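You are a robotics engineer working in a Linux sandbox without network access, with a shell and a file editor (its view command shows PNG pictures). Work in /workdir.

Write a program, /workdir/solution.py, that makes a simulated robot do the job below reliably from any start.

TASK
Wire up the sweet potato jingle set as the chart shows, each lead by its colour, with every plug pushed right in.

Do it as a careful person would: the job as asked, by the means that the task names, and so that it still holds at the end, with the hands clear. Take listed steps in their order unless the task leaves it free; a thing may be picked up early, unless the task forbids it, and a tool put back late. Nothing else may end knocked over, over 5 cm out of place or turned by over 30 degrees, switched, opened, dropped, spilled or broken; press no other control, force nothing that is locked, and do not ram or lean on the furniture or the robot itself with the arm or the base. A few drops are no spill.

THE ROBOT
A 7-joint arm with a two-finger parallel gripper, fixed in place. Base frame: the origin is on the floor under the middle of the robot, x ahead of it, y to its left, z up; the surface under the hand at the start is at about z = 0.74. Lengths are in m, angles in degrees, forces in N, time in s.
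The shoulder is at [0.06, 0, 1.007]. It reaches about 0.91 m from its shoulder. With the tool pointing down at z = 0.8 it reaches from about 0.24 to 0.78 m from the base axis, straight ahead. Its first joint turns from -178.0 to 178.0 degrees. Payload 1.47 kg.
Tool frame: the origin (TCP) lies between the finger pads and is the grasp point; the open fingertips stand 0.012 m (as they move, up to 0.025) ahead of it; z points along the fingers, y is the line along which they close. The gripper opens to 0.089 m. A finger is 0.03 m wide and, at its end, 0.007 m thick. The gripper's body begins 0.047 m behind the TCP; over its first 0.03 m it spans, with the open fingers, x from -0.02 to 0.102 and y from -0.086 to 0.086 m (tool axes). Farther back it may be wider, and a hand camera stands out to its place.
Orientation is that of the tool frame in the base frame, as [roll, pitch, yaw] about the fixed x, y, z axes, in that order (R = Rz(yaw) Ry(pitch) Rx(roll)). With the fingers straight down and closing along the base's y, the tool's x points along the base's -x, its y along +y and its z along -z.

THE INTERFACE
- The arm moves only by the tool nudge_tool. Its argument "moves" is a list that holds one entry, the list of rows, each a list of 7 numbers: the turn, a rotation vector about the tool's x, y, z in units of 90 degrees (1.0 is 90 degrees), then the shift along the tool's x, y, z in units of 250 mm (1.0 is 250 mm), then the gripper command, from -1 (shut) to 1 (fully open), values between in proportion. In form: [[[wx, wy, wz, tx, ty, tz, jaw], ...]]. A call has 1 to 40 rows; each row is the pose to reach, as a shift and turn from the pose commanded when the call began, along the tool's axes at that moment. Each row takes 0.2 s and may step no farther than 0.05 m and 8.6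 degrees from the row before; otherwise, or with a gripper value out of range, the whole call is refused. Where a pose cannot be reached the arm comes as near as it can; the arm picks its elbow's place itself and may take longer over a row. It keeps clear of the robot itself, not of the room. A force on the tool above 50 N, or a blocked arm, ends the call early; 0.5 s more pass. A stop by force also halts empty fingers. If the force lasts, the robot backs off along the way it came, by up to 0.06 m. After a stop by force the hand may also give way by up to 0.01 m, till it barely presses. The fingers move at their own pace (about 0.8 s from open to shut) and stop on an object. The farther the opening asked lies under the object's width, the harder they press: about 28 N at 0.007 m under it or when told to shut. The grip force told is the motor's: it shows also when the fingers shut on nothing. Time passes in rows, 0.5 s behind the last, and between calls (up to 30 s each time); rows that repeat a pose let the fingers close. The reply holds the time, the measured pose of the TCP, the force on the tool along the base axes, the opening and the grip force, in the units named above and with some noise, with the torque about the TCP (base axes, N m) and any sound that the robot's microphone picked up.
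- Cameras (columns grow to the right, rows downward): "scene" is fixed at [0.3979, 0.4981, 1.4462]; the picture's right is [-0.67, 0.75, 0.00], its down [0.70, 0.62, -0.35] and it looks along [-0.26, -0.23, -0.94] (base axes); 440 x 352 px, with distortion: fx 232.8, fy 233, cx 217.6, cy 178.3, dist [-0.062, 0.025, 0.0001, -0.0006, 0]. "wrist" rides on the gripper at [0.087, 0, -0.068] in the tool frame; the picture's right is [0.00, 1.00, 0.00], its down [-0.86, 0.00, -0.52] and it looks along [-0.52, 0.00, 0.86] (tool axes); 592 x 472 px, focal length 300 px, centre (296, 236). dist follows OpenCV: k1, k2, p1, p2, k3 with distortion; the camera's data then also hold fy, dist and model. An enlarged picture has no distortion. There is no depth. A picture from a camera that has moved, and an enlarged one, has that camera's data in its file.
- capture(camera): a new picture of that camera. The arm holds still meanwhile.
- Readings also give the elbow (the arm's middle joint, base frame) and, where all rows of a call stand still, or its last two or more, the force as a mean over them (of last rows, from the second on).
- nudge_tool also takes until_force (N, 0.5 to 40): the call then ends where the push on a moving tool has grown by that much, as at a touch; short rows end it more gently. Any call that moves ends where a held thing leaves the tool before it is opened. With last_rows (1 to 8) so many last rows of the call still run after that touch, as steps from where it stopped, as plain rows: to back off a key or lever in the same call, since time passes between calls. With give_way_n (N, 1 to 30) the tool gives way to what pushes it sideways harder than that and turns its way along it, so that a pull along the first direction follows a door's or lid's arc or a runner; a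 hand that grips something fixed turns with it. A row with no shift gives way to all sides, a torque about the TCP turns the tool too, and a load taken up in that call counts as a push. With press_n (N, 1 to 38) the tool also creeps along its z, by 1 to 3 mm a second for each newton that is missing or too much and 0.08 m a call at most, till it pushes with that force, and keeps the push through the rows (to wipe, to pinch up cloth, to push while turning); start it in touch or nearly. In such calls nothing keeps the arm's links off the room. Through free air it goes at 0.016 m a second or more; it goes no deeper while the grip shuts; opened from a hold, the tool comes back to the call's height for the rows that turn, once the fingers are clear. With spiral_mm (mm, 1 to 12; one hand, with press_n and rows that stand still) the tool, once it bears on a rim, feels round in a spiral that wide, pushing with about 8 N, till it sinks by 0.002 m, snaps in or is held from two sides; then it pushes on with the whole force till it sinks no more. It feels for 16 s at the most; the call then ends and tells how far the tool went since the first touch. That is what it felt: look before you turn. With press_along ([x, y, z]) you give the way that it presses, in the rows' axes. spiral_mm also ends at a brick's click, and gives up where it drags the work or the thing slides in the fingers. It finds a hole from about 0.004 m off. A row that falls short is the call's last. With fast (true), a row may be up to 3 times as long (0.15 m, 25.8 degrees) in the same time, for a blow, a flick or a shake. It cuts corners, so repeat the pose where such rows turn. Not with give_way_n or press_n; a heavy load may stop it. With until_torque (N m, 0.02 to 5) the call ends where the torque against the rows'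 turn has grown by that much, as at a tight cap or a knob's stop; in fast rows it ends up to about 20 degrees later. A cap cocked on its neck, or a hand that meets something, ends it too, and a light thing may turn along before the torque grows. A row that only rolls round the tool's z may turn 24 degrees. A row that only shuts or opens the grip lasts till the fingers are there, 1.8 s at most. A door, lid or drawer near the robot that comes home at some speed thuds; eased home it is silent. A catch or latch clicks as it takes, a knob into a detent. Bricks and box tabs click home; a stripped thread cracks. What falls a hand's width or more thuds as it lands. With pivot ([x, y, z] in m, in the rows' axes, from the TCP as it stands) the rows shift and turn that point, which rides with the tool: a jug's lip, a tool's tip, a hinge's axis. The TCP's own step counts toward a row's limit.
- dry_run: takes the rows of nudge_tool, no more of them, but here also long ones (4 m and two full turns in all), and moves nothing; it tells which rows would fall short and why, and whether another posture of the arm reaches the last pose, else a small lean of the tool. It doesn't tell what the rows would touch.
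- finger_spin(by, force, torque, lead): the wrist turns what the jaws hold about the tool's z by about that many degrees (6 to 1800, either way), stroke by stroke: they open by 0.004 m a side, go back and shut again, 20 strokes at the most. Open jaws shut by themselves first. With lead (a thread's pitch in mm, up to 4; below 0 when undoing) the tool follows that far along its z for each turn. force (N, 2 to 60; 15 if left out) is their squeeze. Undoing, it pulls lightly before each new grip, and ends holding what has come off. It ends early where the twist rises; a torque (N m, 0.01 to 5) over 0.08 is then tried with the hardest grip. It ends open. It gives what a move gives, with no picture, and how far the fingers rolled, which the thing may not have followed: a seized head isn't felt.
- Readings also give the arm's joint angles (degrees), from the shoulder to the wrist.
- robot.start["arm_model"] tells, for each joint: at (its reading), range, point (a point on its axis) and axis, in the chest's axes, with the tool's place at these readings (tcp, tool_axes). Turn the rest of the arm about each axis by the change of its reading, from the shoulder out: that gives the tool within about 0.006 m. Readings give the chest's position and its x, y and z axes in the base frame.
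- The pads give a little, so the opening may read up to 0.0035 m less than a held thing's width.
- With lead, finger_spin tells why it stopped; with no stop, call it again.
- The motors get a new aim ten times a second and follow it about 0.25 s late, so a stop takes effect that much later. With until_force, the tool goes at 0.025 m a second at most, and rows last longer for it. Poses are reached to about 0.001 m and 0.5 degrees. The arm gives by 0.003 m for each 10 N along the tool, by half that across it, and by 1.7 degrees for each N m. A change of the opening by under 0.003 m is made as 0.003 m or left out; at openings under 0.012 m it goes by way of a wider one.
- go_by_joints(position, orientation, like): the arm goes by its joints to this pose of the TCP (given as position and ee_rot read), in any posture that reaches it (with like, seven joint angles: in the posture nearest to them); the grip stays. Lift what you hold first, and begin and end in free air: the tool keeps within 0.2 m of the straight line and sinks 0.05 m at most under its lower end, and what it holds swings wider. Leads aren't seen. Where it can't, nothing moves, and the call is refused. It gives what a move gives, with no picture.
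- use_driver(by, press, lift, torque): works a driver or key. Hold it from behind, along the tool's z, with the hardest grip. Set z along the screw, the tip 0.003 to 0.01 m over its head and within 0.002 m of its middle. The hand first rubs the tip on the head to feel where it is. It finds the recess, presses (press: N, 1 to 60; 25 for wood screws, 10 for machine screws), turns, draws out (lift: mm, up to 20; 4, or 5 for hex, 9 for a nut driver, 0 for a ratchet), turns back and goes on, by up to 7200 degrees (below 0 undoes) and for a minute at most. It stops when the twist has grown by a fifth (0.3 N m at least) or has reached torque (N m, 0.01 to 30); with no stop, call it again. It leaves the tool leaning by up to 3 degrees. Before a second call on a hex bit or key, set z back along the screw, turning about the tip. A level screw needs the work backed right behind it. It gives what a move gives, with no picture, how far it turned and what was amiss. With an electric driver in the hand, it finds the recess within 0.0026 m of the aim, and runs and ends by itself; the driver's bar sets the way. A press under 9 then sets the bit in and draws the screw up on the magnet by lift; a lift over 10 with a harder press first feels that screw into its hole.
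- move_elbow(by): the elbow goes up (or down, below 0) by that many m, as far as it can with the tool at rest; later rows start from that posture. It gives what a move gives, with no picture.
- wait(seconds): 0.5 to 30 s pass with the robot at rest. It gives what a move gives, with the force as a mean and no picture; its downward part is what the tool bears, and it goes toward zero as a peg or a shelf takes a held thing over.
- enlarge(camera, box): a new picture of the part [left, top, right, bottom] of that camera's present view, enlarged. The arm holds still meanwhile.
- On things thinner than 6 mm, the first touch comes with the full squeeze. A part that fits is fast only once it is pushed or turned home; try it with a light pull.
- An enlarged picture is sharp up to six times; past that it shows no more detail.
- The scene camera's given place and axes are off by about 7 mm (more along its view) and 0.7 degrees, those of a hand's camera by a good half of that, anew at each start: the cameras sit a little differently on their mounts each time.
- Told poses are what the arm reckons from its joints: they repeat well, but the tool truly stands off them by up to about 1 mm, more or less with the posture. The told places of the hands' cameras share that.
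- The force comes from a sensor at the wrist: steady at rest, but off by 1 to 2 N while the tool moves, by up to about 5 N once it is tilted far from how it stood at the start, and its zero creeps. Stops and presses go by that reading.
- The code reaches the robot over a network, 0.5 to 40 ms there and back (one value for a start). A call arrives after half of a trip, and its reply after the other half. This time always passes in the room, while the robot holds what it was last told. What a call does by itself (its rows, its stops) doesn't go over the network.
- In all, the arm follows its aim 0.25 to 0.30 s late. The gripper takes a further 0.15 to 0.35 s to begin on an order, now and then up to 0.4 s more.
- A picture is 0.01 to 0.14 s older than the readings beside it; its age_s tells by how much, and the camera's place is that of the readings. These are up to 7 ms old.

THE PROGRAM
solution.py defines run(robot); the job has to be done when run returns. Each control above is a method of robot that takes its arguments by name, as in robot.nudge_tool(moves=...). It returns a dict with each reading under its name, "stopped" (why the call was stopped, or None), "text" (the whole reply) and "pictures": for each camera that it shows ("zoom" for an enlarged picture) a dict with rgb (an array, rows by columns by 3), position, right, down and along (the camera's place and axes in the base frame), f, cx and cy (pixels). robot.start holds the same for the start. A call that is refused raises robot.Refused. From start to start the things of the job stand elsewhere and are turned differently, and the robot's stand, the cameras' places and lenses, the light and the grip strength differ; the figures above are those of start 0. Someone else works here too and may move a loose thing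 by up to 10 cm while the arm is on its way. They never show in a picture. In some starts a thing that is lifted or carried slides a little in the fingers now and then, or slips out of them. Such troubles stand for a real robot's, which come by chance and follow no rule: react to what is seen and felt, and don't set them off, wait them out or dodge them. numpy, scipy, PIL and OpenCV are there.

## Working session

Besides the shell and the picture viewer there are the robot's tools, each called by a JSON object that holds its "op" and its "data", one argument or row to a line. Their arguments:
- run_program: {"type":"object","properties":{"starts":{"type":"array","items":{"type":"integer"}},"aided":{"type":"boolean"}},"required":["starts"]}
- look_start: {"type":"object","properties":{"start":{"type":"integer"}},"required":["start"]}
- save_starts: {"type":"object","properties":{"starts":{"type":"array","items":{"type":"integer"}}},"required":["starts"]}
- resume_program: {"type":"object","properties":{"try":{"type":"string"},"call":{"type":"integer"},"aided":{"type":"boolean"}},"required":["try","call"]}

Start 0 reads:
t: 0.0
position: [0.1049, 0.4082, 1.0282]
ee_rot: [180.0, -0.1, -180.0]
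force: [0.0, 0.0, 0.0]
torque: [0.0, 0.0, 0.0]
width: 0.0888
gripper_force: 0.1
joint angles: [83.4, -13.1, 0.2, 120.6, 0.1, 72.5, -96.4]
elbow: [0.0582, -0.0148, 1.304]
chest position: [-0.0002, 0.0, 1.0071]
chest axes: [[1.0, 0.0, 0.0], [0.0, 1.0, 0.0], [0.0, 0.0, 1.0]]
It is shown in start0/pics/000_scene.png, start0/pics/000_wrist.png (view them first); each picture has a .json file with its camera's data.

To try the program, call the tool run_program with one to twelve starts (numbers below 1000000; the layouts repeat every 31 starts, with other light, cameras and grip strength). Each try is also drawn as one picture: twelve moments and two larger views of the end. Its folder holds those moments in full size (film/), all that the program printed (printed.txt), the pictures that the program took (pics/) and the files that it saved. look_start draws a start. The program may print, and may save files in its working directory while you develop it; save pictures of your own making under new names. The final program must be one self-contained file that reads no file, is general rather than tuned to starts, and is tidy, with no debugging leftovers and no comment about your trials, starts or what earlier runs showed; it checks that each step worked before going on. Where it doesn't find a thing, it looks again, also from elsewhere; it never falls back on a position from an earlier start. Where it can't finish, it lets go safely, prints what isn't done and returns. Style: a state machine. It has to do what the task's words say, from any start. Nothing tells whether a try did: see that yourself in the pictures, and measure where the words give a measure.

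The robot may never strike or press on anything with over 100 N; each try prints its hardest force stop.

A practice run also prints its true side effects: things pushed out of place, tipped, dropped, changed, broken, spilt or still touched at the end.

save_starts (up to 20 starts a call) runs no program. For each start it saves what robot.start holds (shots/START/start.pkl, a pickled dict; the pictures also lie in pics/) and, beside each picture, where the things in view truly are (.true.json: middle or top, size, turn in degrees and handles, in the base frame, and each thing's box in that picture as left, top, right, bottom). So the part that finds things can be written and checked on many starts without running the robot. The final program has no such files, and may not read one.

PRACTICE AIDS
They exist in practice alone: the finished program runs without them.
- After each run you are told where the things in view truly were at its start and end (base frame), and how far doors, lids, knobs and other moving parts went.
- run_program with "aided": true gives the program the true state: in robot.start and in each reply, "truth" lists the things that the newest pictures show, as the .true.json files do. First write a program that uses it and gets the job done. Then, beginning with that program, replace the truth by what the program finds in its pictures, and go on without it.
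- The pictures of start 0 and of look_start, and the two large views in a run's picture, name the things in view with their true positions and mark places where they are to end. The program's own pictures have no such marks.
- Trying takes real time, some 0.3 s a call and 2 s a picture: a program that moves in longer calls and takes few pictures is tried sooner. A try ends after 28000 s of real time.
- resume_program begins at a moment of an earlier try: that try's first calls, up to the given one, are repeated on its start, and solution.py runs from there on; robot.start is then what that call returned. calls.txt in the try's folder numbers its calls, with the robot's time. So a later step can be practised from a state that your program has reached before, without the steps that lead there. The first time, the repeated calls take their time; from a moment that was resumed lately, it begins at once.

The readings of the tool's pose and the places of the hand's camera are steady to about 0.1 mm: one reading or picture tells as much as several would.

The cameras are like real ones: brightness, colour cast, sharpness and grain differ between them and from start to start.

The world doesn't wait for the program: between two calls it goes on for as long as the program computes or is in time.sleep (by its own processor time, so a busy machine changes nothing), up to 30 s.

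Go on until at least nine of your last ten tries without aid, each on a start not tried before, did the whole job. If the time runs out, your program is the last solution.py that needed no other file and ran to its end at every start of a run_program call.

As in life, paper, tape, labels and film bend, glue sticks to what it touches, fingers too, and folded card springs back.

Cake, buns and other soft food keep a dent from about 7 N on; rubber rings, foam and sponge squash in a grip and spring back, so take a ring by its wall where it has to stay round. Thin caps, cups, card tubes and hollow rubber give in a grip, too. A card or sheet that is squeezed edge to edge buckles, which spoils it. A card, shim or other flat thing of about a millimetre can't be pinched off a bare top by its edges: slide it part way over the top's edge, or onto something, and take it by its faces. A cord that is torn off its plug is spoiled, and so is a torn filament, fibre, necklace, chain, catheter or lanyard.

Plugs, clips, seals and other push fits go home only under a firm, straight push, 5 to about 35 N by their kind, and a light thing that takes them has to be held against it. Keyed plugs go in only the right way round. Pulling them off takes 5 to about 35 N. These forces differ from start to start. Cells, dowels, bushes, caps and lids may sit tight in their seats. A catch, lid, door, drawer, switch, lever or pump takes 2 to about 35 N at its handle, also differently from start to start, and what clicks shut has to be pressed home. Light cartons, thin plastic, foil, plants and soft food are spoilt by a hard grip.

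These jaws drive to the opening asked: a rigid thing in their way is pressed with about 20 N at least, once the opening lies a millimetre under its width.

```bash
cd /workdir; ls -laR . | head -50; cat start0/pics/*.json; nproc; free -g; python3 -c "import cv2, numpy, scipy; print(cv2.__version__, numpy.__version__, scipy.__version__)"
```

```text
.:
total 16
drwxr-xr-x  4 agent agent 4096 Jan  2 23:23 .
drwxr-xr-x 22 root  root  4096 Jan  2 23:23 ..
drwxr-xr-x  2 agent agent 4096 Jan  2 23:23 pics
drwxr-xr-x  3 agent agent 4096 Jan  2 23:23 start0

./pics:
total 8
drwxr-xr-x 2 agent agent 4096 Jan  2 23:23 .
drwxr-xr-x 4 agent agent 4096 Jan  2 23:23 ..

./start0:
total 12
drwxr-xr-x 3 agent agent 4096 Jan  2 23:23 .
drwxr-xr-x 4 agent agent 4096 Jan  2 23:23 ..
drwxr-xr-x 2 agent agent 4096 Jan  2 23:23 pics

./start0/pics:
total 660
drwxr-xr-x 2 agent agent   4096 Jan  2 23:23 .
drwxr-xr-x 3 agent agent   4096 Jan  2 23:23 ..
-rw-r--r-- 1 agent agent    274 Jan  1  1970 000_scene.json
-rw-r--r-- 1 agent agent 214914 Jan  1  1970 000_scene.png
-rw-r--r-- 1 agent agent    194 Jan  1  1970 000_wrist.json
-rw-r--r-- 1 agent agent 441498 Jan  1  1970 000_wrist.png
{"position": [0.3979, 0.4981, 1.4462], "right": [-0.6655, 0.7464, 0.0], "down": [0.6983, 0.6226, -0.353], "along": [-0.2635, -0.2349, -0.9356], "f": 232.8, "cx": 217.6, "cy": 178.3, "fy": 233.0, "dist": [-0.062, 0.025, 0.0001, -0.0006, 0], "model": "radial", "age_s": 0.043}{"position": [0.0184, 0.408, 1.0951], "right": [-0.0003, 1.0, 0.0001], "down": [0.8563, 0.0001, 0.5164], "along": [0.5164, 0.0003, -0.8563], "f": 300.3, "cx": 296.0, "cy": 236.0, "age_s": 0.033}2
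               total        used        free      shared  buff/cache   available
Mem:               3           0           3           0           0           3
Swap:              0           0           0
4.12.0 2.3.5 1.16.1
```

View /workdir/start0/pics/000_scene.png

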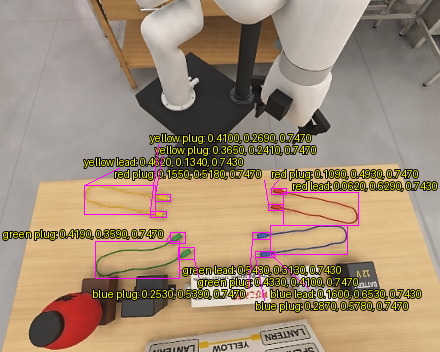

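View /workdir/start0/pics/000_wrist.png

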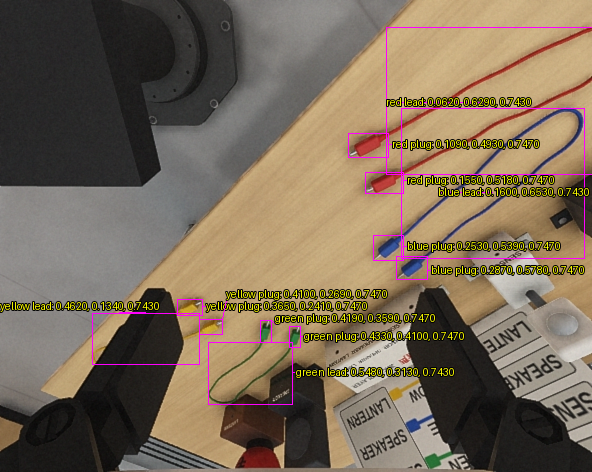

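{"op": "save_starts", "data": {
  "starts": [0,1,2,3,4,5,6,7,8,9,10,11]
}}

```text
shots/0: start.pkl, pics/000_scene.true.json, pics/000_wrist.true.json
shots/1: start.pkl, pics/000_scene.true.json, pics/000_wrist.true.json
shots/2: start.pkl, pics/000_scene.true.json, pics/000_wrist.true.json
shots/3: start.pkl, pics/000_scene.true.json, pics/000_wrist.true.json
shots/4: start.pkl, pics/000_scene.true.json, pics/000_wrist.true.json
shots/5: start.pkl, pics/000_scene.true.json, pics/000_wrist.true.json
shots/6: start.pkl, pics/000_scene.true.json, pics/000_wrist.true.json
shots/7: start.pkl, pics/000_scene.true.json, pics/000_wrist.true.json
shots/8: start.pkl, pics/000_scene.true.json, pics/000_wrist.true.json
shots/9: start.pkl, pics/000_scene.true.json, pics/000_wrist.true.json
shots/10: start.pkl, pics/000_scene.true.json, pics/000_wrist.true.json
shots/11: start.pkl, pics/000_scene.true.json, pics/000_wrist.true.json
```

{"op": "look_start", "data": {
  "start": 1
}}

```text
t: 0.0
position: [0.077, 0.3674, 1.1063]
ee_rot: [-180.0, 0.0, -180.0]
force: [0.0, 0.0, 0.0]
torque: [0.0, 0.0, 0.0]
width: 0.0888
gripper_force: 0.1
joint angles: [86.6, -20.8, 0.5, 114.8, 0.2, 86.1, -92.9]
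elbow: [0.0559, -0.0549, 1.3002]
chest position: [-0.0002, 0.0, 1.0072]
chest axes: [[1.0, 0.0, 0.0], [0.0, 1.0, 0.0], [0.0, 0.0, 1.0]]
pictures: runs/002_start1/pics/000_scene.png, runs/002_start1/pics/000_wrist.png
```

```bash
cd /workdir; ls -R shots/0; cat shots/0/pics/000_scene.true.json; echo; cat shots/0/pics/000_wrist.true.json; python3 -c "
import pickle
d=pickle.load(open('shots/0/start.pkl','rb'))
for k,v in d.items():
    if k!='pictures': print(k,':',v)
for k,v in d['pictures'].items():
    print(k,{a:(b if a!='rgb' else b.shape) for a,b in v.items()})
"
```

```text
shots/0:
pics
start.pkl

shots/0/pics:
000_scene.json
000_scene.png
000_scene.true.json
000_wrist.json
000_wrist.png
000_wrist.true.json
{"time_s": 0.0, "things": [{"name": "red lead", "centre": [0.062, 0.629, 0.743], "corners": [[0.099, 0.512, 0.747], [0.144, 0.537, 0.747], [0.027, 0.729, 0.742], [-0.003, 0.71, 0.742]], "top_z": 0.747, "box": [283, 192, 358, 225]}, {"name": "red plug", "centre": [0.109, 0.493, 0.747], "size": [0.014, 0.014, 0.048], "yaw": -151.0, "tilt": 90, "foot_top_z": [0.74, 0.754], "box": [271, 188, 286, 194]}, {"name": "red plug", "centre": [0.155, 0.518, 0.747], "size": [0.014, 0.014, 0.048], "yaw": -151.0, "tilt": 90, "foot_top_z": [0.74, 0.754], "box": [268, 204, 283, 210]}, {"name": "green lead", "centre": [0.548, 0.313, 0.743], "corners": [[0.442, 0.353, 0.747], [0.618, 0.235, 0.742], [0.64, 0.269, 0.742], [0.456, 0.403, 0.747]], "top_z": 0.747, "box": [95, 241, 179, 278]}, {"name": "green plug", "centre": [0.419, 0.359, 0.747], "size": [0.014, 0.014, 0.052], "yaw": 75.0, "tilt": 90, "foot_top_z": [0.74, 0.754], "box": [170, 232, 185, 243]}, {"name": "green plug", "centre": [0.433, 0.41, 0.747], "size": [0.014, 0.014, 0.052], "yaw": 75.0, "tilt": 90, "foot_top_z": [0.74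, 0.754], "box": [178, 247, 194, 259]}, {"name": "blue lead", "centre": [0.16, 0.653, 0.743], "corners": [[0.071, 0.711, 0.742], [0.235, 0.555, 0.747], [0.268, 0.594, 0.747], [0.093, 0.736, 0.742]], "top_z": 0.747, "box": [270, 225, 347, 254]}, {"name": "blue plug", "centre": [0.253, 0.539, 0.747], "size": [0.014, 0.014, 0.052], "yaw": -131.0, "tilt": 90, "foot_top_z": [0.74, 0.754], "box": [252, 232, 270, 239]}, {"name": "blue plug", "centre": [0.287, 0.578, 0.747], "size": [0.014, 0.014, 0.052], "yaw": -131.0, "tilt": 90, "foot_top_z": [0.74, 0.754], "box": [255, 251, 274, 257]}, {"name": "yellow lead", "centre": [0.462, 0.134, 0.743], "corners": [[0.497, 0.04, 0.742], [0.53, 0.057, 0.742], [0.421, 0.25, 0.747], [0.377, 0.223, 0.747]], "top_z": 0.747, "box": [84, 185, 155, 214]}, {"name": "yellow plug", "centre": [0.365, 0.241, 0.747], "size": [0.014, 0.014, 0.048], "yaw": 32.0, "tilt": 90, "foot_top_z": [0.74, 0.754], "box": [155, 194, 170, 201]}, {"name": "yellow plug", "centre": [0.41, 0.269, 0.747], "size": [0.014, 0.014, 0.048], "yaw": 32.0, "tilt": 90, "foot_top_z": [0.74, 0.754], "box": [150, 211, 166, 217]}]}
{"time_s": 0.0, "things": [{"name": "red lead", "centre": [0.062, 0.629, 0.743], "corners": [[0.099, 0.512, 0.747], [0.144, 0.537, 0.747], [0.027, 0.729, 0.742], [-0.003, 0.71, 0.742]], "top_z": 0.747, "box": [386, 27, 592, 174]}, {"name": "red plug", "centre": [0.109, 0.493, 0.747], "size": [0.014, 0.014, 0.048], "yaw": -151.0, "tilt": 90, "foot_top_z": [0.74, 0.754], "box": [348, 133, 388, 157]}, {"name": "red plug", "centre": [0.155, 0.518, 0.747], "size": [0.014, 0.014, 0.048], "yaw": -151.0, "tilt": 90, "foot_top_z": [0.74, 0.754], "box": [365, 172, 403, 193]}, {"name": "green lead", "centre": [0.548, 0.313, 0.743], "corners": [[0.442, 0.353, 0.747],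 [0.618, 0.235, 0.742], [0.64, 0.269, 0.742], [0.456, 0.403, 0.747]], "top_z": 0.747, "box": [208, 342, 292, 404]}, {"name": "green plug", "centre": [0.419, 0.359, 0.747], "size": [0.014, 0.014, 0.052], "yaw": 75.0, "tilt": 90, "foot_top_z": [0.74, 0.754], "box": [260, 320, 271, 342]}, {"name": "green plug", "centre": [0.433, 0.41, 0.747], "size": [0.014, 0.014, 0.052], "yaw": 75.0, "tilt": 90, "foot_top_z": [0.74, 0.754], "box": [289, 326, 300, 347]}, {"name": "blue lead", "centre": [0.16, 0.653, 0.743], "corners": [[0.071, 0.711, 0.742], [0.235, 0.555, 0.747], [0.268, 0.594, 0.747], [0.093, 0.736, 0.742]], "top_z": 0.747, "box": [401, 108, 584, 258]}, {"name": "blue plug", "centre": [0.253, 0.539, 0.747], "size": [0.014, 0.014, 0.052], "yaw": -131.0, "tilt": 90, "foot_top_z": [0.74, 0.754], "box": [373, 235, 403, 260]}, {"name": "blue plug", "centre": [0.287, 0.578, 0.747], "size": [0.014, 0.014, 0.052], "yaw": -131.0, "tilt": 90, "foot_top_z": [0.74, 0.754], "box": [396, 256, 427, 279]}, {"name": "yellow lead", "centre": [0.462, 0.134, 0.743], "corners": [[0.497, 0.04, 0.742], [0.53, 0.057, 0.742], [0.421, 0.25, 0.747], [0.377, 0.223, 0.747]], "top_z": 0.747, "box": [92, 313, 199, 364]}, {"name": "yellow plug", "centre": [0.365, 0.241, 0.747], "size": [0.014, 0.014, 0.048], "yaw": 32.0, "tilt": 90, "foot_top_z": [0.74, 0.754], "box": [177, 299, 202, 315]}, {"name": "yellow plug", "centre": [0.41, 0.269, 0.747], "size": [0.014, 0.014, 0.048], "yaw": 32.0, "tilt": 90, "foot_top_z": [0.74, 0.754], "box": [199, 319, 222, 334]}]}stopped : None
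text : t: 0.0
position: [0.1049, 0.4082, 1.0282]
ee_rot: [180.0, -0.1, -180.0]
force: [0.0, 0.0, 0.0]
torque: [0.0, 0.0, 0.0]
width: 0.0888
gripper_force: 0.1
joint angles: [83.4, -13.1, 0.2, 120.6, 0.1, 72.5, -96.4]
elbow: [0.0582, -0.0148, 1.304]
chest position: [-0.0002, 0.0, 1.0071]
chest axes: [[1.0, 0.0, 0.0], [0.0, 1.0, 0.0], [0.0, 0.0, 1.0]]
t : 0.0
position : [0.1049, 0.4082, 1.0282]
ee_rot : [180.0, -0.1, -180.0]
force : [0.0, 0.0, 0.0]
torque : [0.0, 0.0, 0.0]
width : 0.0888
gripper_force : 0.1
joint angles : [83.4, -13.1, 0.2, 120.6, 0.1, 72.5, -96.4]
elbow : [0.0582, -0.0148, 1.304]
chest position : [-0.0002, 0.0, 1.0071]
chest axes : [[1.0, 0.0, 0.0], [0.0, 1.0, 0.0], [0.0, 0.0, 1.0]]
arm_model : {'at': [83.39, -13.1, 0.25, 120.64, 0.13, 72.45, -96.41], 'range': [[-175.0, 175.0], [-116.0, 118.0], [-175.0, 175.0], [-3.0, 181.0], [-175.0, 175.0], [-95.0, 178.0], [-175.0, 175.0]], 'point': [[0.06, 0.0, 0.0], [0.06, 0.0, 0.0], [0.0524, -0.066, 0.2854], [0.058, -0.0151, 0.2973], [0.0969, 0.3326, 0.2679], [0.0969, 0.3326, 0.2679], [0.1052, 0.4082, 0.1709]], 'axis': [[0.0, 0.0, 1.0], [-0.9934, 0.115, 0.0], [-0.0261, -0.2251, 0.974], [-0.9938, 0.1109, -0.001], [0.106, 0.9476, -0.3015], [-0.9938, 0.1116, 0.0012], [-0.0012, 0.0001, -1.0]], 'slides': [False, False, False, False, False, False, False], 'tcp': [0.105, 0.4082, 0.0211], 'tool_axes': [[-1.0, 0.0, 0.0012], [0.0, 1.0, 0.0001], [-0.0012, 0.0001, -1.0]]}
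scene {'position': array([0.3979, 0.4981, 1.4462]), 'right': array([-0.6655,  0.7464,  0.    ]), 'down': array([ 0.6983,  0.6226, -0.353 ]), 'along': array([-0.2635, -0.2349, -0.9356]), 'f': 232.8, 'cx': 217.6, 'cy': 178.3, 'fy': 233.0, 'dist': array([-0.062 ,  0.025 ,  0.0001, -0.0006,  0.    ]), 'model': 'radial', 'age_s': 0.043, 'rgb': (352, 440, 3)}
wrist {'position': array([0.0184, 0.408 , 1.0951]), 'right': array([-3.e-04,  1.e+00,  1.e-04]), 'down': array([8.563e-01, 1.000e-04, 5.164e-01]), 'along': array([ 5.164e-01,  3.000e-04, -8.563e-01]), 'f': 300.3, 'cx': 296.0, 'cy': 236.0, 'age_s': 0.033, 'rgb': (472, 592, 3)}
```

View /workdir/runs/002_start1/pics/000_scene.png

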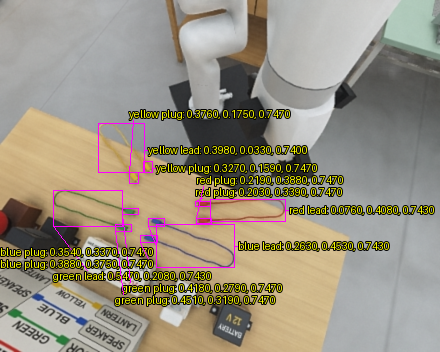

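View /workdir/runs/002_start1/pics/000_wrist.png

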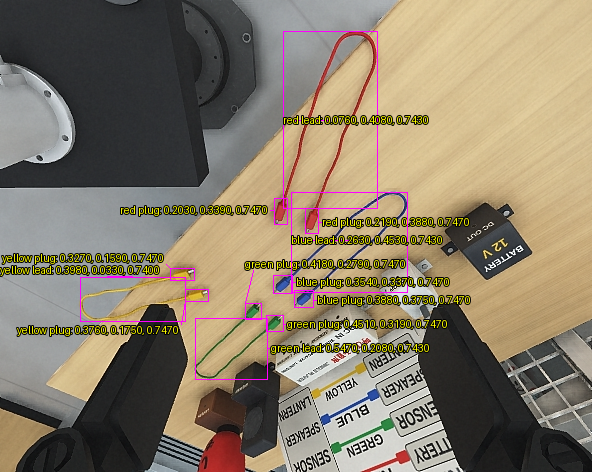

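```bash
cd /workdir; mkdir -p dev; cat > dev/mont.py <<'E'
import sys,cv2,numpy as np
def mont(files,out,cols=3,scale=1.0,labels=True):
    ims=[cv2.imread(f) if isinstance(f,str) else f for f in files]
    h=max(i.shape[0] for i in ims);w=max(i.shape[1] for i in ims)
    rows=(len(ims)+cols-1)//cols
    M=np.zeros((rows*h,cols*w,3),np.uint8)
    for k,i in enumerate(ims):
        r,c=divmod(k,cols)
        if i.ndim==2:i=cv2.cvtColor(i,cv2.COLOR_GRAY2BGR)
        M[r*h:r*h+i.shape[0],c*w:c*w+i.shape[1]]=i
        if labels and isinstance(files[k],str): cv2.putText(M,files[k][-34:],(c*w+2,r*h+12),0,0.4,(255,0,255),1)
    if scale!=1: M=cv2.resize(M,None,fx=scale,fy=scale,interpolation=cv2.INTER_AREA if scale<1 else cv2.INTER_CUBIC)
    cv2.imwrite(out,M)
if __name__=='__main__':
    mont(sys.argv[4:],sys.argv[1],int(sys.argv[2]),float(sys.argv[3]))
E
python3 dev/mont.py /tmp/m1.png 4 1 shots/{0,1,2,3,4,5,6,7,8,9,10,11}/pics/000_scene.png; python3 dev/mont.py /tmp/m2.png 3 1 shots/{2,3,4,5,6,7}/pics/000_wrist.png
python3 -c "
import pickle
for s in range(12):
    d=pickle.load(open(f'shots/{s}/start.pkl','rb'))
    print(s,d['position'],d['ee_rot'],d['joint angles'],d['chest position'],d['pictures']['scene']['position'],d['pictures']['scene']['f'],d['pictures']['wrist']['f'])
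"
```

```text
0 [0.1049, 0.4082, 1.0282] [180.0, -0.1, -180.0] [83.4, -13.1, 0.2, 120.6, 0.1, 72.5, -96.4] [-0.0002, 0.0, 1.0071] [0.3979 0.4981 1.4462] 232.8 300.3
1 [0.077, 0.3674, 1.1063] [-180.0, 0.0, -180.0] [86.6, -20.8, 0.5, 114.8, 0.2, 86.1, -92.9] [-0.0002, 0.0, 1.0072] [0.219  0.4976 1.4461] 228.3 300.3
2 [0.4139, 0.3372, 1.0188] [180.0, 0.0, 180.0] [42.0, 2.1, 1.7, 105.9, -0.1, 72.0, -136.3] [-0.0, -0.0002, 1.007] [ 0.4013 -0.6445  1.448 ] 192.6 300.3
3 [0.337, 0.1256, 1.038] [-179.9, 0.0, 179.9] [60.3, -39.6, -26.4, 135.5, -16.7, 81.4, -138.0] [-0.0002, -0.0001, 1.007] [0.0499 0.6458 1.4469] 213.8 300.3
4 [0.4127, 0.1734, 1.1095] [-180.0, 0.1, 180.0] [79.6, -23.4, -41.7, 109.6, -15.4, 88.3, -139.3] [-0.0001, -0.0001, 1.0071] [0.0535 0.6471 1.4471] 192.2 300.3
5 [0.1277, 0.4167, 1.0502] [180.0, 0.0, -180.0] [80.3, -11.1, 0.4, 115.1, 0.1, 76.0, -99.3] [-0.0, 0.0001, 1.0069] [ 0.4009 -0.4926  1.2906] 203.9 300.3
6 [0.3729, 0.1177, 1.0784] [179.9, -0.1, -179.9] [69.7, -36.5, -34.9, 124.1, -19.8, 87.4, -138.7] [0.0, -0.0, 1.007] [0.0539 0.4989 1.4467] 203.4 300.3
7 [0.3623, 0.3763, 1.0165] [-180.0, 0.1, 180.0] [49.6, 0.9, 1.6, 107.7, 0.0, 71.3, -128.8] [0.0001, -0.0001, 1.0069] [ 0.2231 -0.4927  1.292 ] 228.8 300.3
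8 [0.1698, 0.498, 1.0179] [179.9, 0.0, -180.0] [77.3, 6.1, 0.3, 101.3, 0.0, 72.5, -102.5] [0.0, 0.0, 1.0071] [ 0.4022 -0.6424  1.2918] 213.8 300.3
9 [0.3523, 0.2998, 1.1058] [179.9, 0.1, -179.9] [42.9, -11.2, 2.4, 106.1, 0.5, 85.0, -134.8] [0.0, 0.0002, 1.007] [0.0584 0.5003 1.2854] 156.8 300.3
10 [0.3947, 0.1002, 1.0705] [179.9, 0.0, 179.7] [71.7, -36.1, -40.0, 123.2, -22.2, 86.2, -140.7] [-0.0002, -0.0001, 1.0071] [0.0524 0.4971 1.4466] 176.7 300.3
11 [0.4464, 0.1313, 1.0068] [180.0, 0.1, 180.0] [94.5, -34.3, -61.7, 122.5, -30.6, 77.3, -135.1] [-0.0001, -0.0, 1.0071] [0.0536 0.4969 1.2872] 176.2 300.3
```

View /tmp/m1.png

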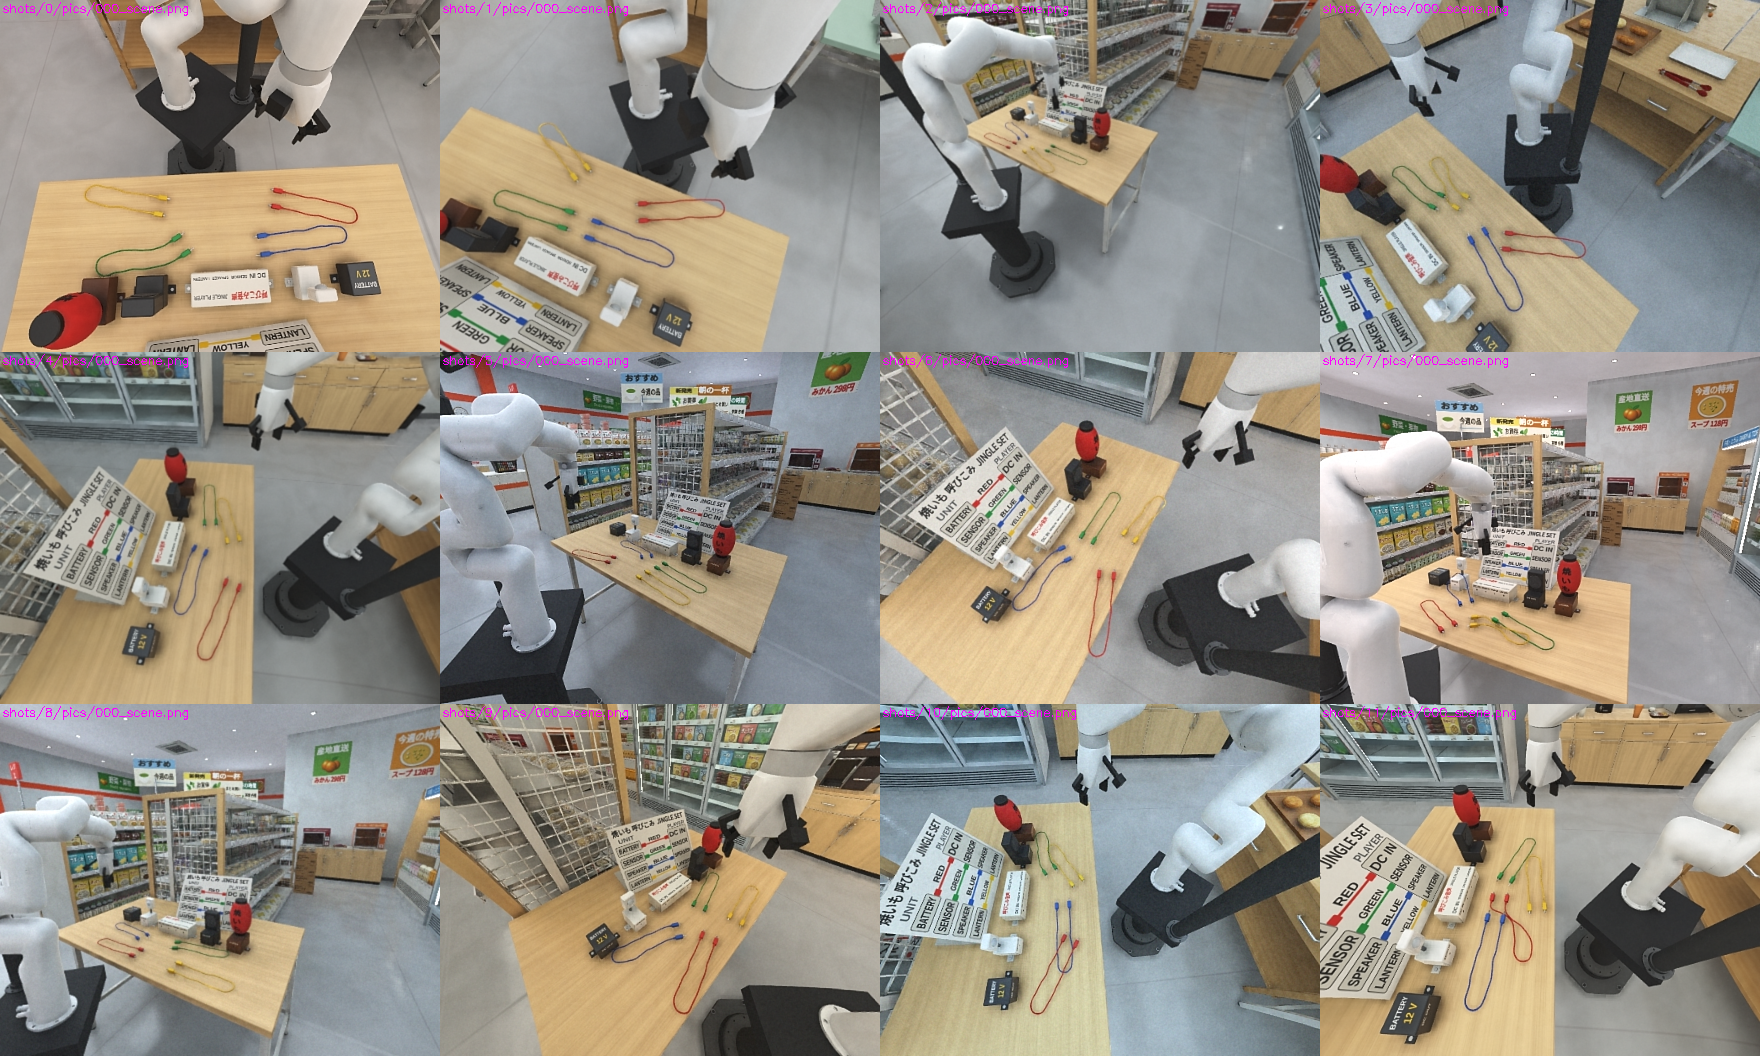

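View /tmp/m2.png

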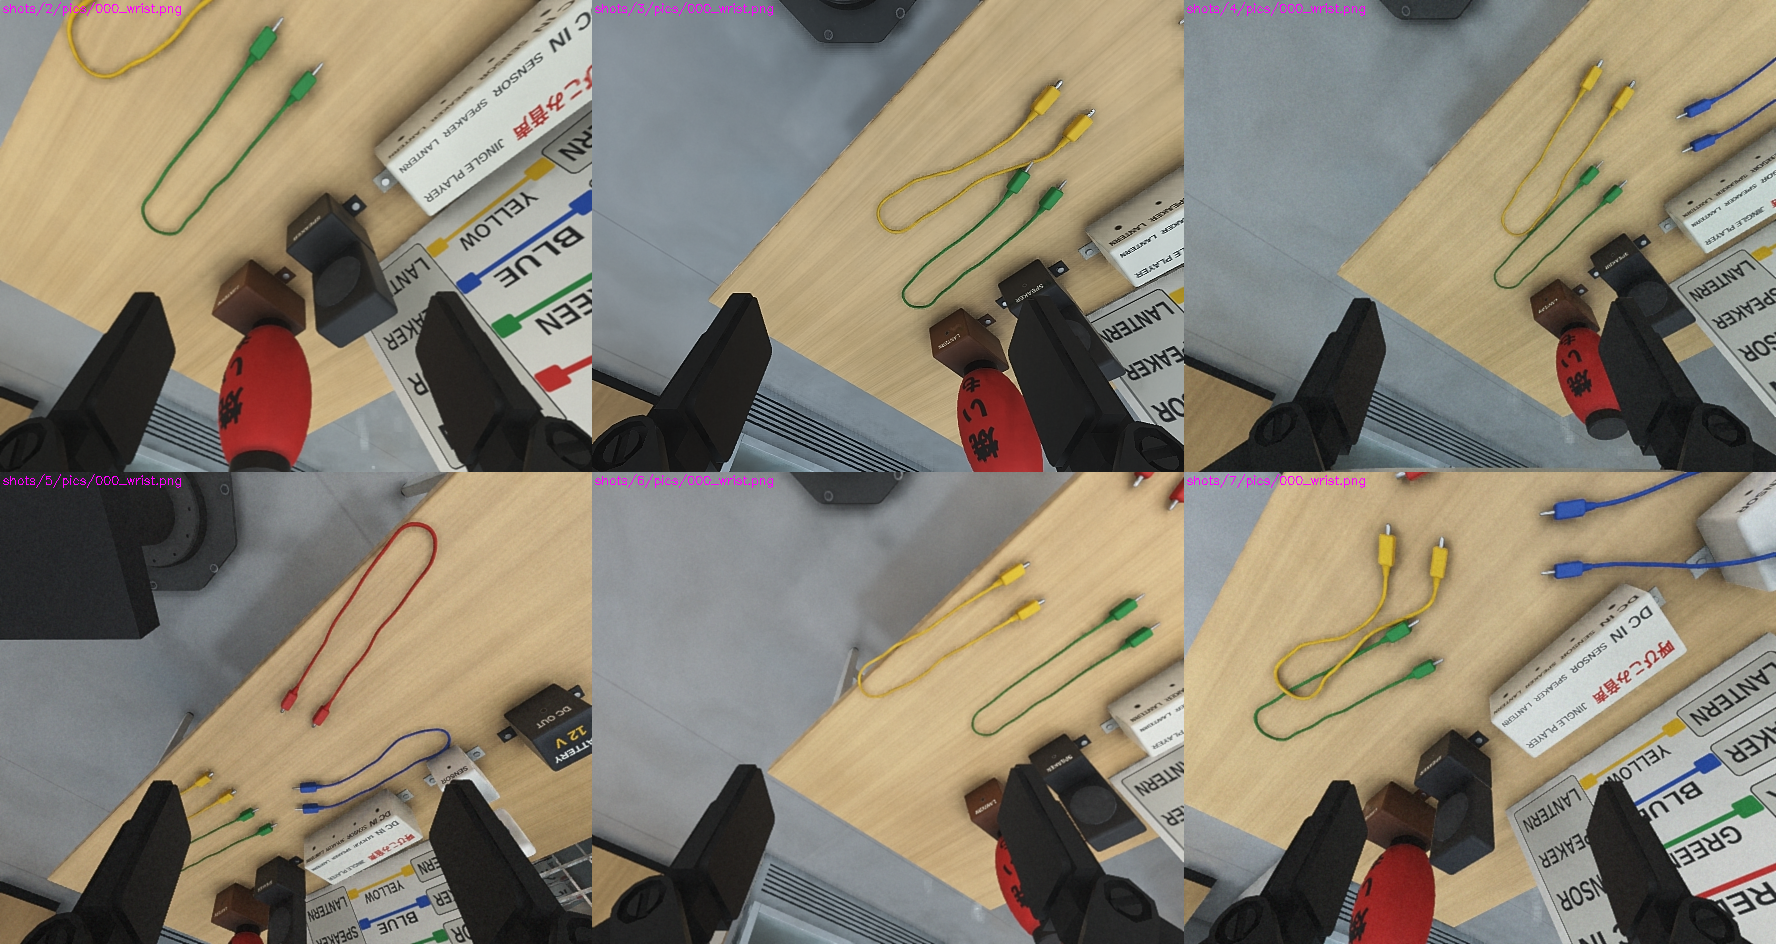

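{"op": "save_starts", "data": {
  "starts": [12,13,14,15,16,17,18,19,20,21,22,23,24,25,26,27,28,29,30]
}}

```text
shots/12: start.pkl, pics/000_scene.true.json, pics/000_wrist.true.json
shots/13: start.pkl, pics/000_scene.true.json, pics/000_wrist.true.json
shots/14: start.pkl, pics/000_scene.true.json, pics/000_wrist.true.json
shots/15: start.pkl, pics/000_scene.true.json, pics/000_wrist.true.json
shots/16: start.pkl, pics/000_scene.true.json, pics/000_wrist.true.json
shots/17: start.pkl, pics/000_scene.true.json, pics/000_wrist.true.json
shots/18: start.pkl, pics/000_scene.true.json, pics/000_wrist.true.json
shots/19: start.pkl, pics/000_scene.true.json, pics/000_wrist.true.json
shots/20: start.pkl, pics/000_scene.true.json, pics/000_wrist.true.json
shots/21: start.pkl, pics/000_scene.true.json, pics/000_wrist.true.json
shots/22: start.pkl, pics/000_scene.true.json, pics/000_wrist.true.json
shots/23: start.pkl, pics/000_scene.true.json, pics/000_wrist.true.json
shots/24: start.pkl, pics/000_scene.true.json, pics/000_wrist.true.json
shots/25: start.pkl, pics/000_scene.true.json, pics/000_wrist.true.json
shots/26: start.pkl, pics/000_scene.true.json, pics/000_wrist.true.json
shots/27: start.pkl, pics/000_scene.true.json, pics/000_wrist.true.json
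shots/28: start.pkl, pics/000_scene.true.json, pics/000_wrist.true.json
shots/29: start.pkl, pics/000_scene.true.json, pics/000_wrist.true.json
shots/30: start.pkl, pics/000_scene.true.json, pics/000_wrist.true.json
```

```bash
cd /workdir; python3 dev/mont.py /tmp/m1.png 5 0.9 shots/{12,13,14,15,16,17,18,19,20,21,22,23,24,25,26,27,28,29,30}/pics/000_scene.png; python3 -c "
import json
for s in range(31):
    T={}
    for c in ['scene','wrist']:
        for t in json.load(open(f'shots/{s}/pics/000_{c}.true.json'))['things']:
            if 'plug' in t['name']: T[(t['name'],tuple(t['centre']))]=t
            elif 'lead' not in t['name']: print('OTHER',t)
    print(s,' '.join(f\"{k[0][0]}({k[1][0]:.2f},{k[1][1]:.2f},{k[1][2]:.3f};{t['yaw']:.0f},{t['tilt']})\" for k,t in T.items()), set((k[0][0],tuple(t['size'])) for k,t in T.items()) if s<3 else '')
"
```

```text
0 r(0.11,0.49,0.747;-151,90) r(0.15,0.52,0.747;-151,90) g(0.42,0.36,0.747;75,90) g(0.43,0.41,0.747;75,90) b(0.25,0.54,0.747;-131,90) b(0.29,0.58,0.747;-131,90) y(0.36,0.24,0.747;32,90) y(0.41,0.27,0.747;32,90) {('b', (0.014, 0.014, 0.052)), ('r', (0.014, 0.014, 0.048)), ('g', (0.014, 0.014, 0.052)), ('y', (0.014, 0.014, 0.048))}
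1 r(0.20,0.34,0.747;-108,90) r(0.22,0.39,0.747;-108,90) g(0.42,0.28,0.747;51,90) g(0.45,0.32,0.747;51,90) b(0.35,0.34,0.747;-132,90) b(0.39,0.38,0.747;-132,90) y(0.33,0.16,0.747;19,90) y(0.38,0.17,0.747;19,90) {('b', (0.014, 0.014, 0.052)), ('r', (0.014, 0.014, 0.048)), ('g', (0.014, 0.014, 0.052)), ('y', (0.014, 0.014, 0.048))}
OTHER {'name': 'wiring chart', 'centre': [0.54, 0.615, 0.873], 'size': [0.42, 0.193, 0.265], 'yaw': -40.0, 'tilt': 0, 'foot_top_z': [0.74, 1.005], 'box': [165, 78, 227, 135]}
OTHER {'name': 'wiring chart', 'centre': [0.54, 0.615, 0.873], 'size': [0.42, 0.193, 0.265], 'yaw': -40.0, 'tilt': 0, 'foot_top_z': [0.74, 1.005], 'box': [364, 100, 592, 472]}
2 g(0.32,0.31,0.747;47,90) g(0.36,0.35,0.747;47,90) {('g', (0.014, 0.014, 0.052))}
3 r(0.14,0.43,0.747;-98,90) r(0.14,0.48,0.747;-98,90) g(0.39,0.28,0.747;64,90) g(0.41,0.33,0.747;64,90) b(0.22,0.42,0.747;-148,90) b(0.26,0.45,0.747;-148,90) y(0.30,0.29,0.747;57,90) y(0.33,0.34,0.747;57,90) 
4 r(0.19,0.45,0.747;-152,90) r(0.24,0.48,0.747;-152,90) g(0.48,0.33,0.747;54,90) g(0.51,0.38,0.747;54,90) b(0.38,0.46,0.747;-153,90) b(0.43,0.48,0.747;-153,90) y(0.35,0.31,0.747;63,90) y(0.37,0.36,0.747;63,90) 
5 r(0.25,0.40,0.747;-120,90) r(0.27,0.45,0.747;-120,90) g(0.48,0.32,0.747;37,90) g(0.53,0.35,0.747;37,90) b(0.42,0.43,0.747;-175,90) b(0.47,0.43,0.747;-175,90) y(0.40,0.26,0.747;39,90) y(0.44,0.29,0.747;39,90) 
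6 r(0.23,0.39,0.747;-114,90) r(0.25,0.44,0.747;-114,90) g(0.38,0.42,0.747;45,90) g(0.41,0.46,0.747;45,90) b(0.33,0.53,0.747;-167,90) b(0.39,0.55,0.747;-167,90) y(0.34,0.27,0.747;35,90) y(0.38,0.30,0.747;35,90) 
OTHER {'name': 'wiring chart', 'centre': [0.59, 0.635, 0.873], 'size': [0.42, 0.193, 0.265], 'yaw': -44.0, 'tilt': 0, 'foot_top_z': [0.74, 1.005], 'box': [158, 174, 240, 239]}
OTHER {'name': 'wiring chart', 'centre': [0.59, 0.635, 0.873], 'size': [0.42, 0.193, 0.265], 'yaw': -44.0, 'tilt': 0, 'foot_top_z': [0.74, 1.005], 'box': [321, 160, 592, 472]}
7 r(0.17,0.30,0.747;-159,90) r(0.22,0.32,0.747;-159,90) g(0.37,0.29,0.747;28,90) g(0.42,0.31,0.747;28,90) b(0.26,0.46,0.747;-172,90) b(0.31,0.47,0.747;-172,90) y(0.29,0.28,0.747;78,90) y(0.30,0.34,0.747;78,90) 
8 r(0.27,0.24,0.747;-132,90) r(0.31,0.28,0.747;-132,90) g(0.46,0.25,0.747;71,90) g(0.47,0.30,0.747;71,90) b(0.29,0.39,0.747;-155,90) b(0.33,0.42,0.747;-155,90) y(0.43,0.09,0.747;47,90) y(0.46,0.13,0.747;47,90) 
9 r(0.30,0.29,0.747;-119,90) r(0.33,0.34,0.747;-119,90) g(0.45,0.30,0.747;62,90) g(0.47,0.35,0.747;62,90) b(0.32,0.42,0.747;-165,90) b(0.37,0.44,0.747;-165,90) y(0.38,0.17,0.747;51,90) y(0.41,0.21,0.747;51,90) 
10 r(0.17,0.46,0.747;-163,90) r(0.22,0.48,0.747;-162,89) g(0.48,0.28,0.747;76,90) g(0.49,0.33,0.747;76,90) b(0.30,0.36,0.747;-133,90) b(0.34,0.41,0.747;-132,90) y(0.35,0.24,0.747;76,90) y(0.36,0.29,0.747;76,90) 
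11 r(0.37,0.37,0.747;-136,90) r(0.41,0.41,0.747;-136,90) g(0.42,0.31,0.747;26,90) g(0.47,0.33,0.747;26,90) b(0.32,0.42,0.747;-137,90) b(0.35,0.46,0.747;-137,90) y(0.26,0.29,0.747;53,90) y(0.29,0.33,0.747;53,90) 
12 r(0.23,0.54,0.747;-147,90) r(0.27,0.57,0.747;-147,90) g(0.41,0.35,0.747;23,90) g(0.46,0.37,0.747;23,90) b(0.28,0.47,0.747;-158,90) b(0.33,0.48,0.747;-158,90) y(0.30,0.36,0.747;27,90) y(0.35,0.39,0.747;27,90) 
13 r(0.21,0.42,0.747;-108,90) r(0.22,0.48,0.747;-108,90) g(0.40,0.39,0.747;40,90) g(0.44,0.43,0.747;40,90) b(0.29,0.39,0.747;-121,90) b(0.33,0.42,0.747;-127,90) y(0.42,0.19,0.747;33,90) y(0.47,0.21,0.747;33,90) 
14 r(0.16,0.35,0.747;-112,90) r(0.18,0.40,0.747;-112,90) g(0.40,0.32,0.747;69,90) g(0.42,0.37,0.747;69,90) b(0.19,0.52,0.747;-163,90) b(0.24,0.53,0.747;-163,90) y(0.29,0.26,0.747;49,90) y(0.32,0.30,0.747;49,90) 
15 r(0.18,0.29,0.747;-132,90) r(0.21,0.33,0.747;-132,90) g(0.31,0.35,0.747;21,90) g(0.36,0.37,0.747;23,90) b(0.23,0.50,0.747;-164,90) b(0.28,0.52,0.747;-164,90) y(0.33,0.16,0.747;71,88) y(0.34,0.21,0.747;75,90) 
16 r(0.20,0.28,0.747;-115,90) r(0.22,0.33,0.747;-115,90) g(0.35,0.32,0.747;67,90) g(0.37,0.37,0.747;67,90) b(0.22,0.50,0.747;-127,90) b(0.25,0.54,0.747;-127,90) y(0.26,0.21,0.747;73,90) y(0.28,0.26,0.747;73,90) 
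17 r(0.29,0.38,0.747;-154,90) r(0.34,0.40,0.747;-154,90) g(0.52,0.31,0.747;81,90) g(0.53,0.36,0.747;81,90) y(0.39,0.42,0.747;66,90) y(0.41,0.47,0.747;66,90) 
18 r(0.12,0.38,0.747;-139,90) r(0.16,0.41,0.747;-139,90) g(0.25,0.44,0.747;62,90) g(0.27,0.49,0.747;62,90) b(0.17,0.54,0.747;-165,90) b(0.22,0.55,0.747;-165,90) y(0.20,0.28,0.747;39,90) y(0.24,0.31,0.747;39,90) 
19 r(0.13,0.45,0.747;-166,90) r(0.18,0.46,0.747;-166,90) g(0.30,0.38,0.747;31,90) g(0.35,0.41,0.747;31,90) b(0.26,0.50,0.747;-149,90) b(0.30,0.52,0.747;-149,90) y(0.36,0.26,0.747;17,90) 
OTHER {'name': 'wiring chart', 'centre': [0.705, 0.541, 0.873], 'size': [0.42, 0.193, 0.265], 'yaw': -35.0, 'tilt': 0, 'foot_top_z': [0.74, 1.005], 'box': [123, 86, 208, 199]}
OTHER {'name': 'wiring chart', 'centre': [0.705, 0.541, 0.873], 'size': [0.42, 0.193, 0.265], 'yaw': -35.0, 'tilt': 0, 'foot_top_z': [0.74, 1.005], 'box': [295, 186, 592, 472]}
20 r(0.25,0.33,0.747;-146,90) r(0.29,0.36,0.747;-146,90) g(0.48,0.29,0.747;4,90) g(0.53,0.32,0.747;6,90) b(0.35,0.45,0.747;-163,90) b(0.40,0.46,0.747;-163,90) y(0.36,0.34,0.747;33,90) y(0.41,0.37,0.747;35,90) 
21 r(0.21,0.49,0.747;-161,90) g(0.44,0.40,0.747;69,90) g(0.46,0.45,0.747;69,90) b(0.33,0.50,0.747;-150,90) b(0.38,0.53,0.747;-150,90) y(0.36,0.28,0.747;70,90) y(0.38,0.33,0.747;70,90) 
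22 r(0.16,0.48,0.747;-104,90) r(0.17,0.53,0.747;-104,90) g(0.46,0.41,0.747;66,90) g(0.48,0.45,0.747;66,90) b(0.36,0.51,0.747;-111,90) b(0.38,0.56,0.747;-111,90) y(0.31,0.29,0.747;41,90) y(0.35,0.33,0.747;41,90) 
23 r(0.20,0.43,0.747;-108,90) r(0.22,0.48,0.747;-108,90) g(0.52,0.29,0.747;48,90) g(0.56,0.33,0.747;48,90) b(0.29,0.49,0.747;-165,90) b(0.34,0.51,0.747;-165,90) y(0.44,0.17,0.747;65,90) y(0.46,0.21,0.747;65,90) 
OTHER {'name': 'wiring chart', 'centre': [0.531, 0.641, 0.873], 'size': [0.42, 0.193, 0.265], 'yaw': -50.0, 'tilt': 0, 'foot_top_z': [0.74, 1.005], 'box': [-13, 219, 118, 362]}
OTHER {'name': 'wiring chart', 'centre': [0.531, 0.641, 0.873], 'size': [0.42, 0.193, 0.265], 'yaw': -50.0, 'tilt': 0, 'foot_top_z': [0.74, 1.005], 'box': [320, 112, 592, 472]}
24 r(0.15,0.39,0.747;-110,90) r(0.16,0.44,0.747;-110,90) g(0.33,0.32,0.747;36,90) g(0.38,0.35,0.747;36,90) b(0.22,0.40,0.747;-172,90) b(0.28,0.41,0.747;-172,90) y(0.28,0.24,0.747;39,90) y(0.32,0.27,0.747;39,90) 
25 r(0.23,0.45,0.747;-142,90) r(0.28,0.47,0.747;-140,90) g(0.49,0.35,0.747;25,90) g(0.54,0.37,0.747;25,90) b(0.35,0.39,0.747;-131,90) b(0.38,0.43,0.747;-134,90) y(0.55,0.29,0.747;47,88) 
26 r(0.12,0.37,0.747;-122,90) r(0.15,0.41,0.747;-122,90) g(0.41,0.29,0.747;38,90) g(0.45,0.33,0.747;38,90) b(0.24,0.36,0.747;-173,90) b(0.29,0.37,0.747;-173,90) y(0.33,0.19,0.747;28,90) y(0.37,0.22,0.747;28,90) 
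27 r(0.22,0.56,0.747;-135,90) r(0.25,0.60,0.747;-135,90) g(0.42,0.43,0.747;42,90) g(0.46,0.47,0.747;42,90) b(0.29,0.47,0.747;-140,90) b(0.34,0.50,0.747;-140,90) y(0.36,0.33,0.747;9,90) y(0.42,0.34,0.747;9,90) 
28 r(0.13,0.49,0.747;-117,90) r(0.15,0.54,0.747;-117,90) g(0.35,0.36,0.747;19,90) g(0.40,0.38,0.747;19,90) b(0.29,0.49,0.747;-131,90) b(0.33,0.53,0.747;-131,90) y(0.23,0.39,0.747;16,90) y(0.28,0.41,0.747;16,90) 
29 r(0.17,0.38,0.747;-150,90) r(0.15,0.68,0.747;-102,90) g(0.38,0.32,0.747;40,90) g(0.43,0.35,0.747;42,90) b(0.26,0.49,0.747;-104,90) b(0.27,0.51,0.747;-105,90) y(0.26,0.29,0.747;70,90) y(0.27,0.34,0.747;71,90) 
30 g(0.50,0.30,0.747;26,90) g(0.55,0.33,0.747;26,90) 
```

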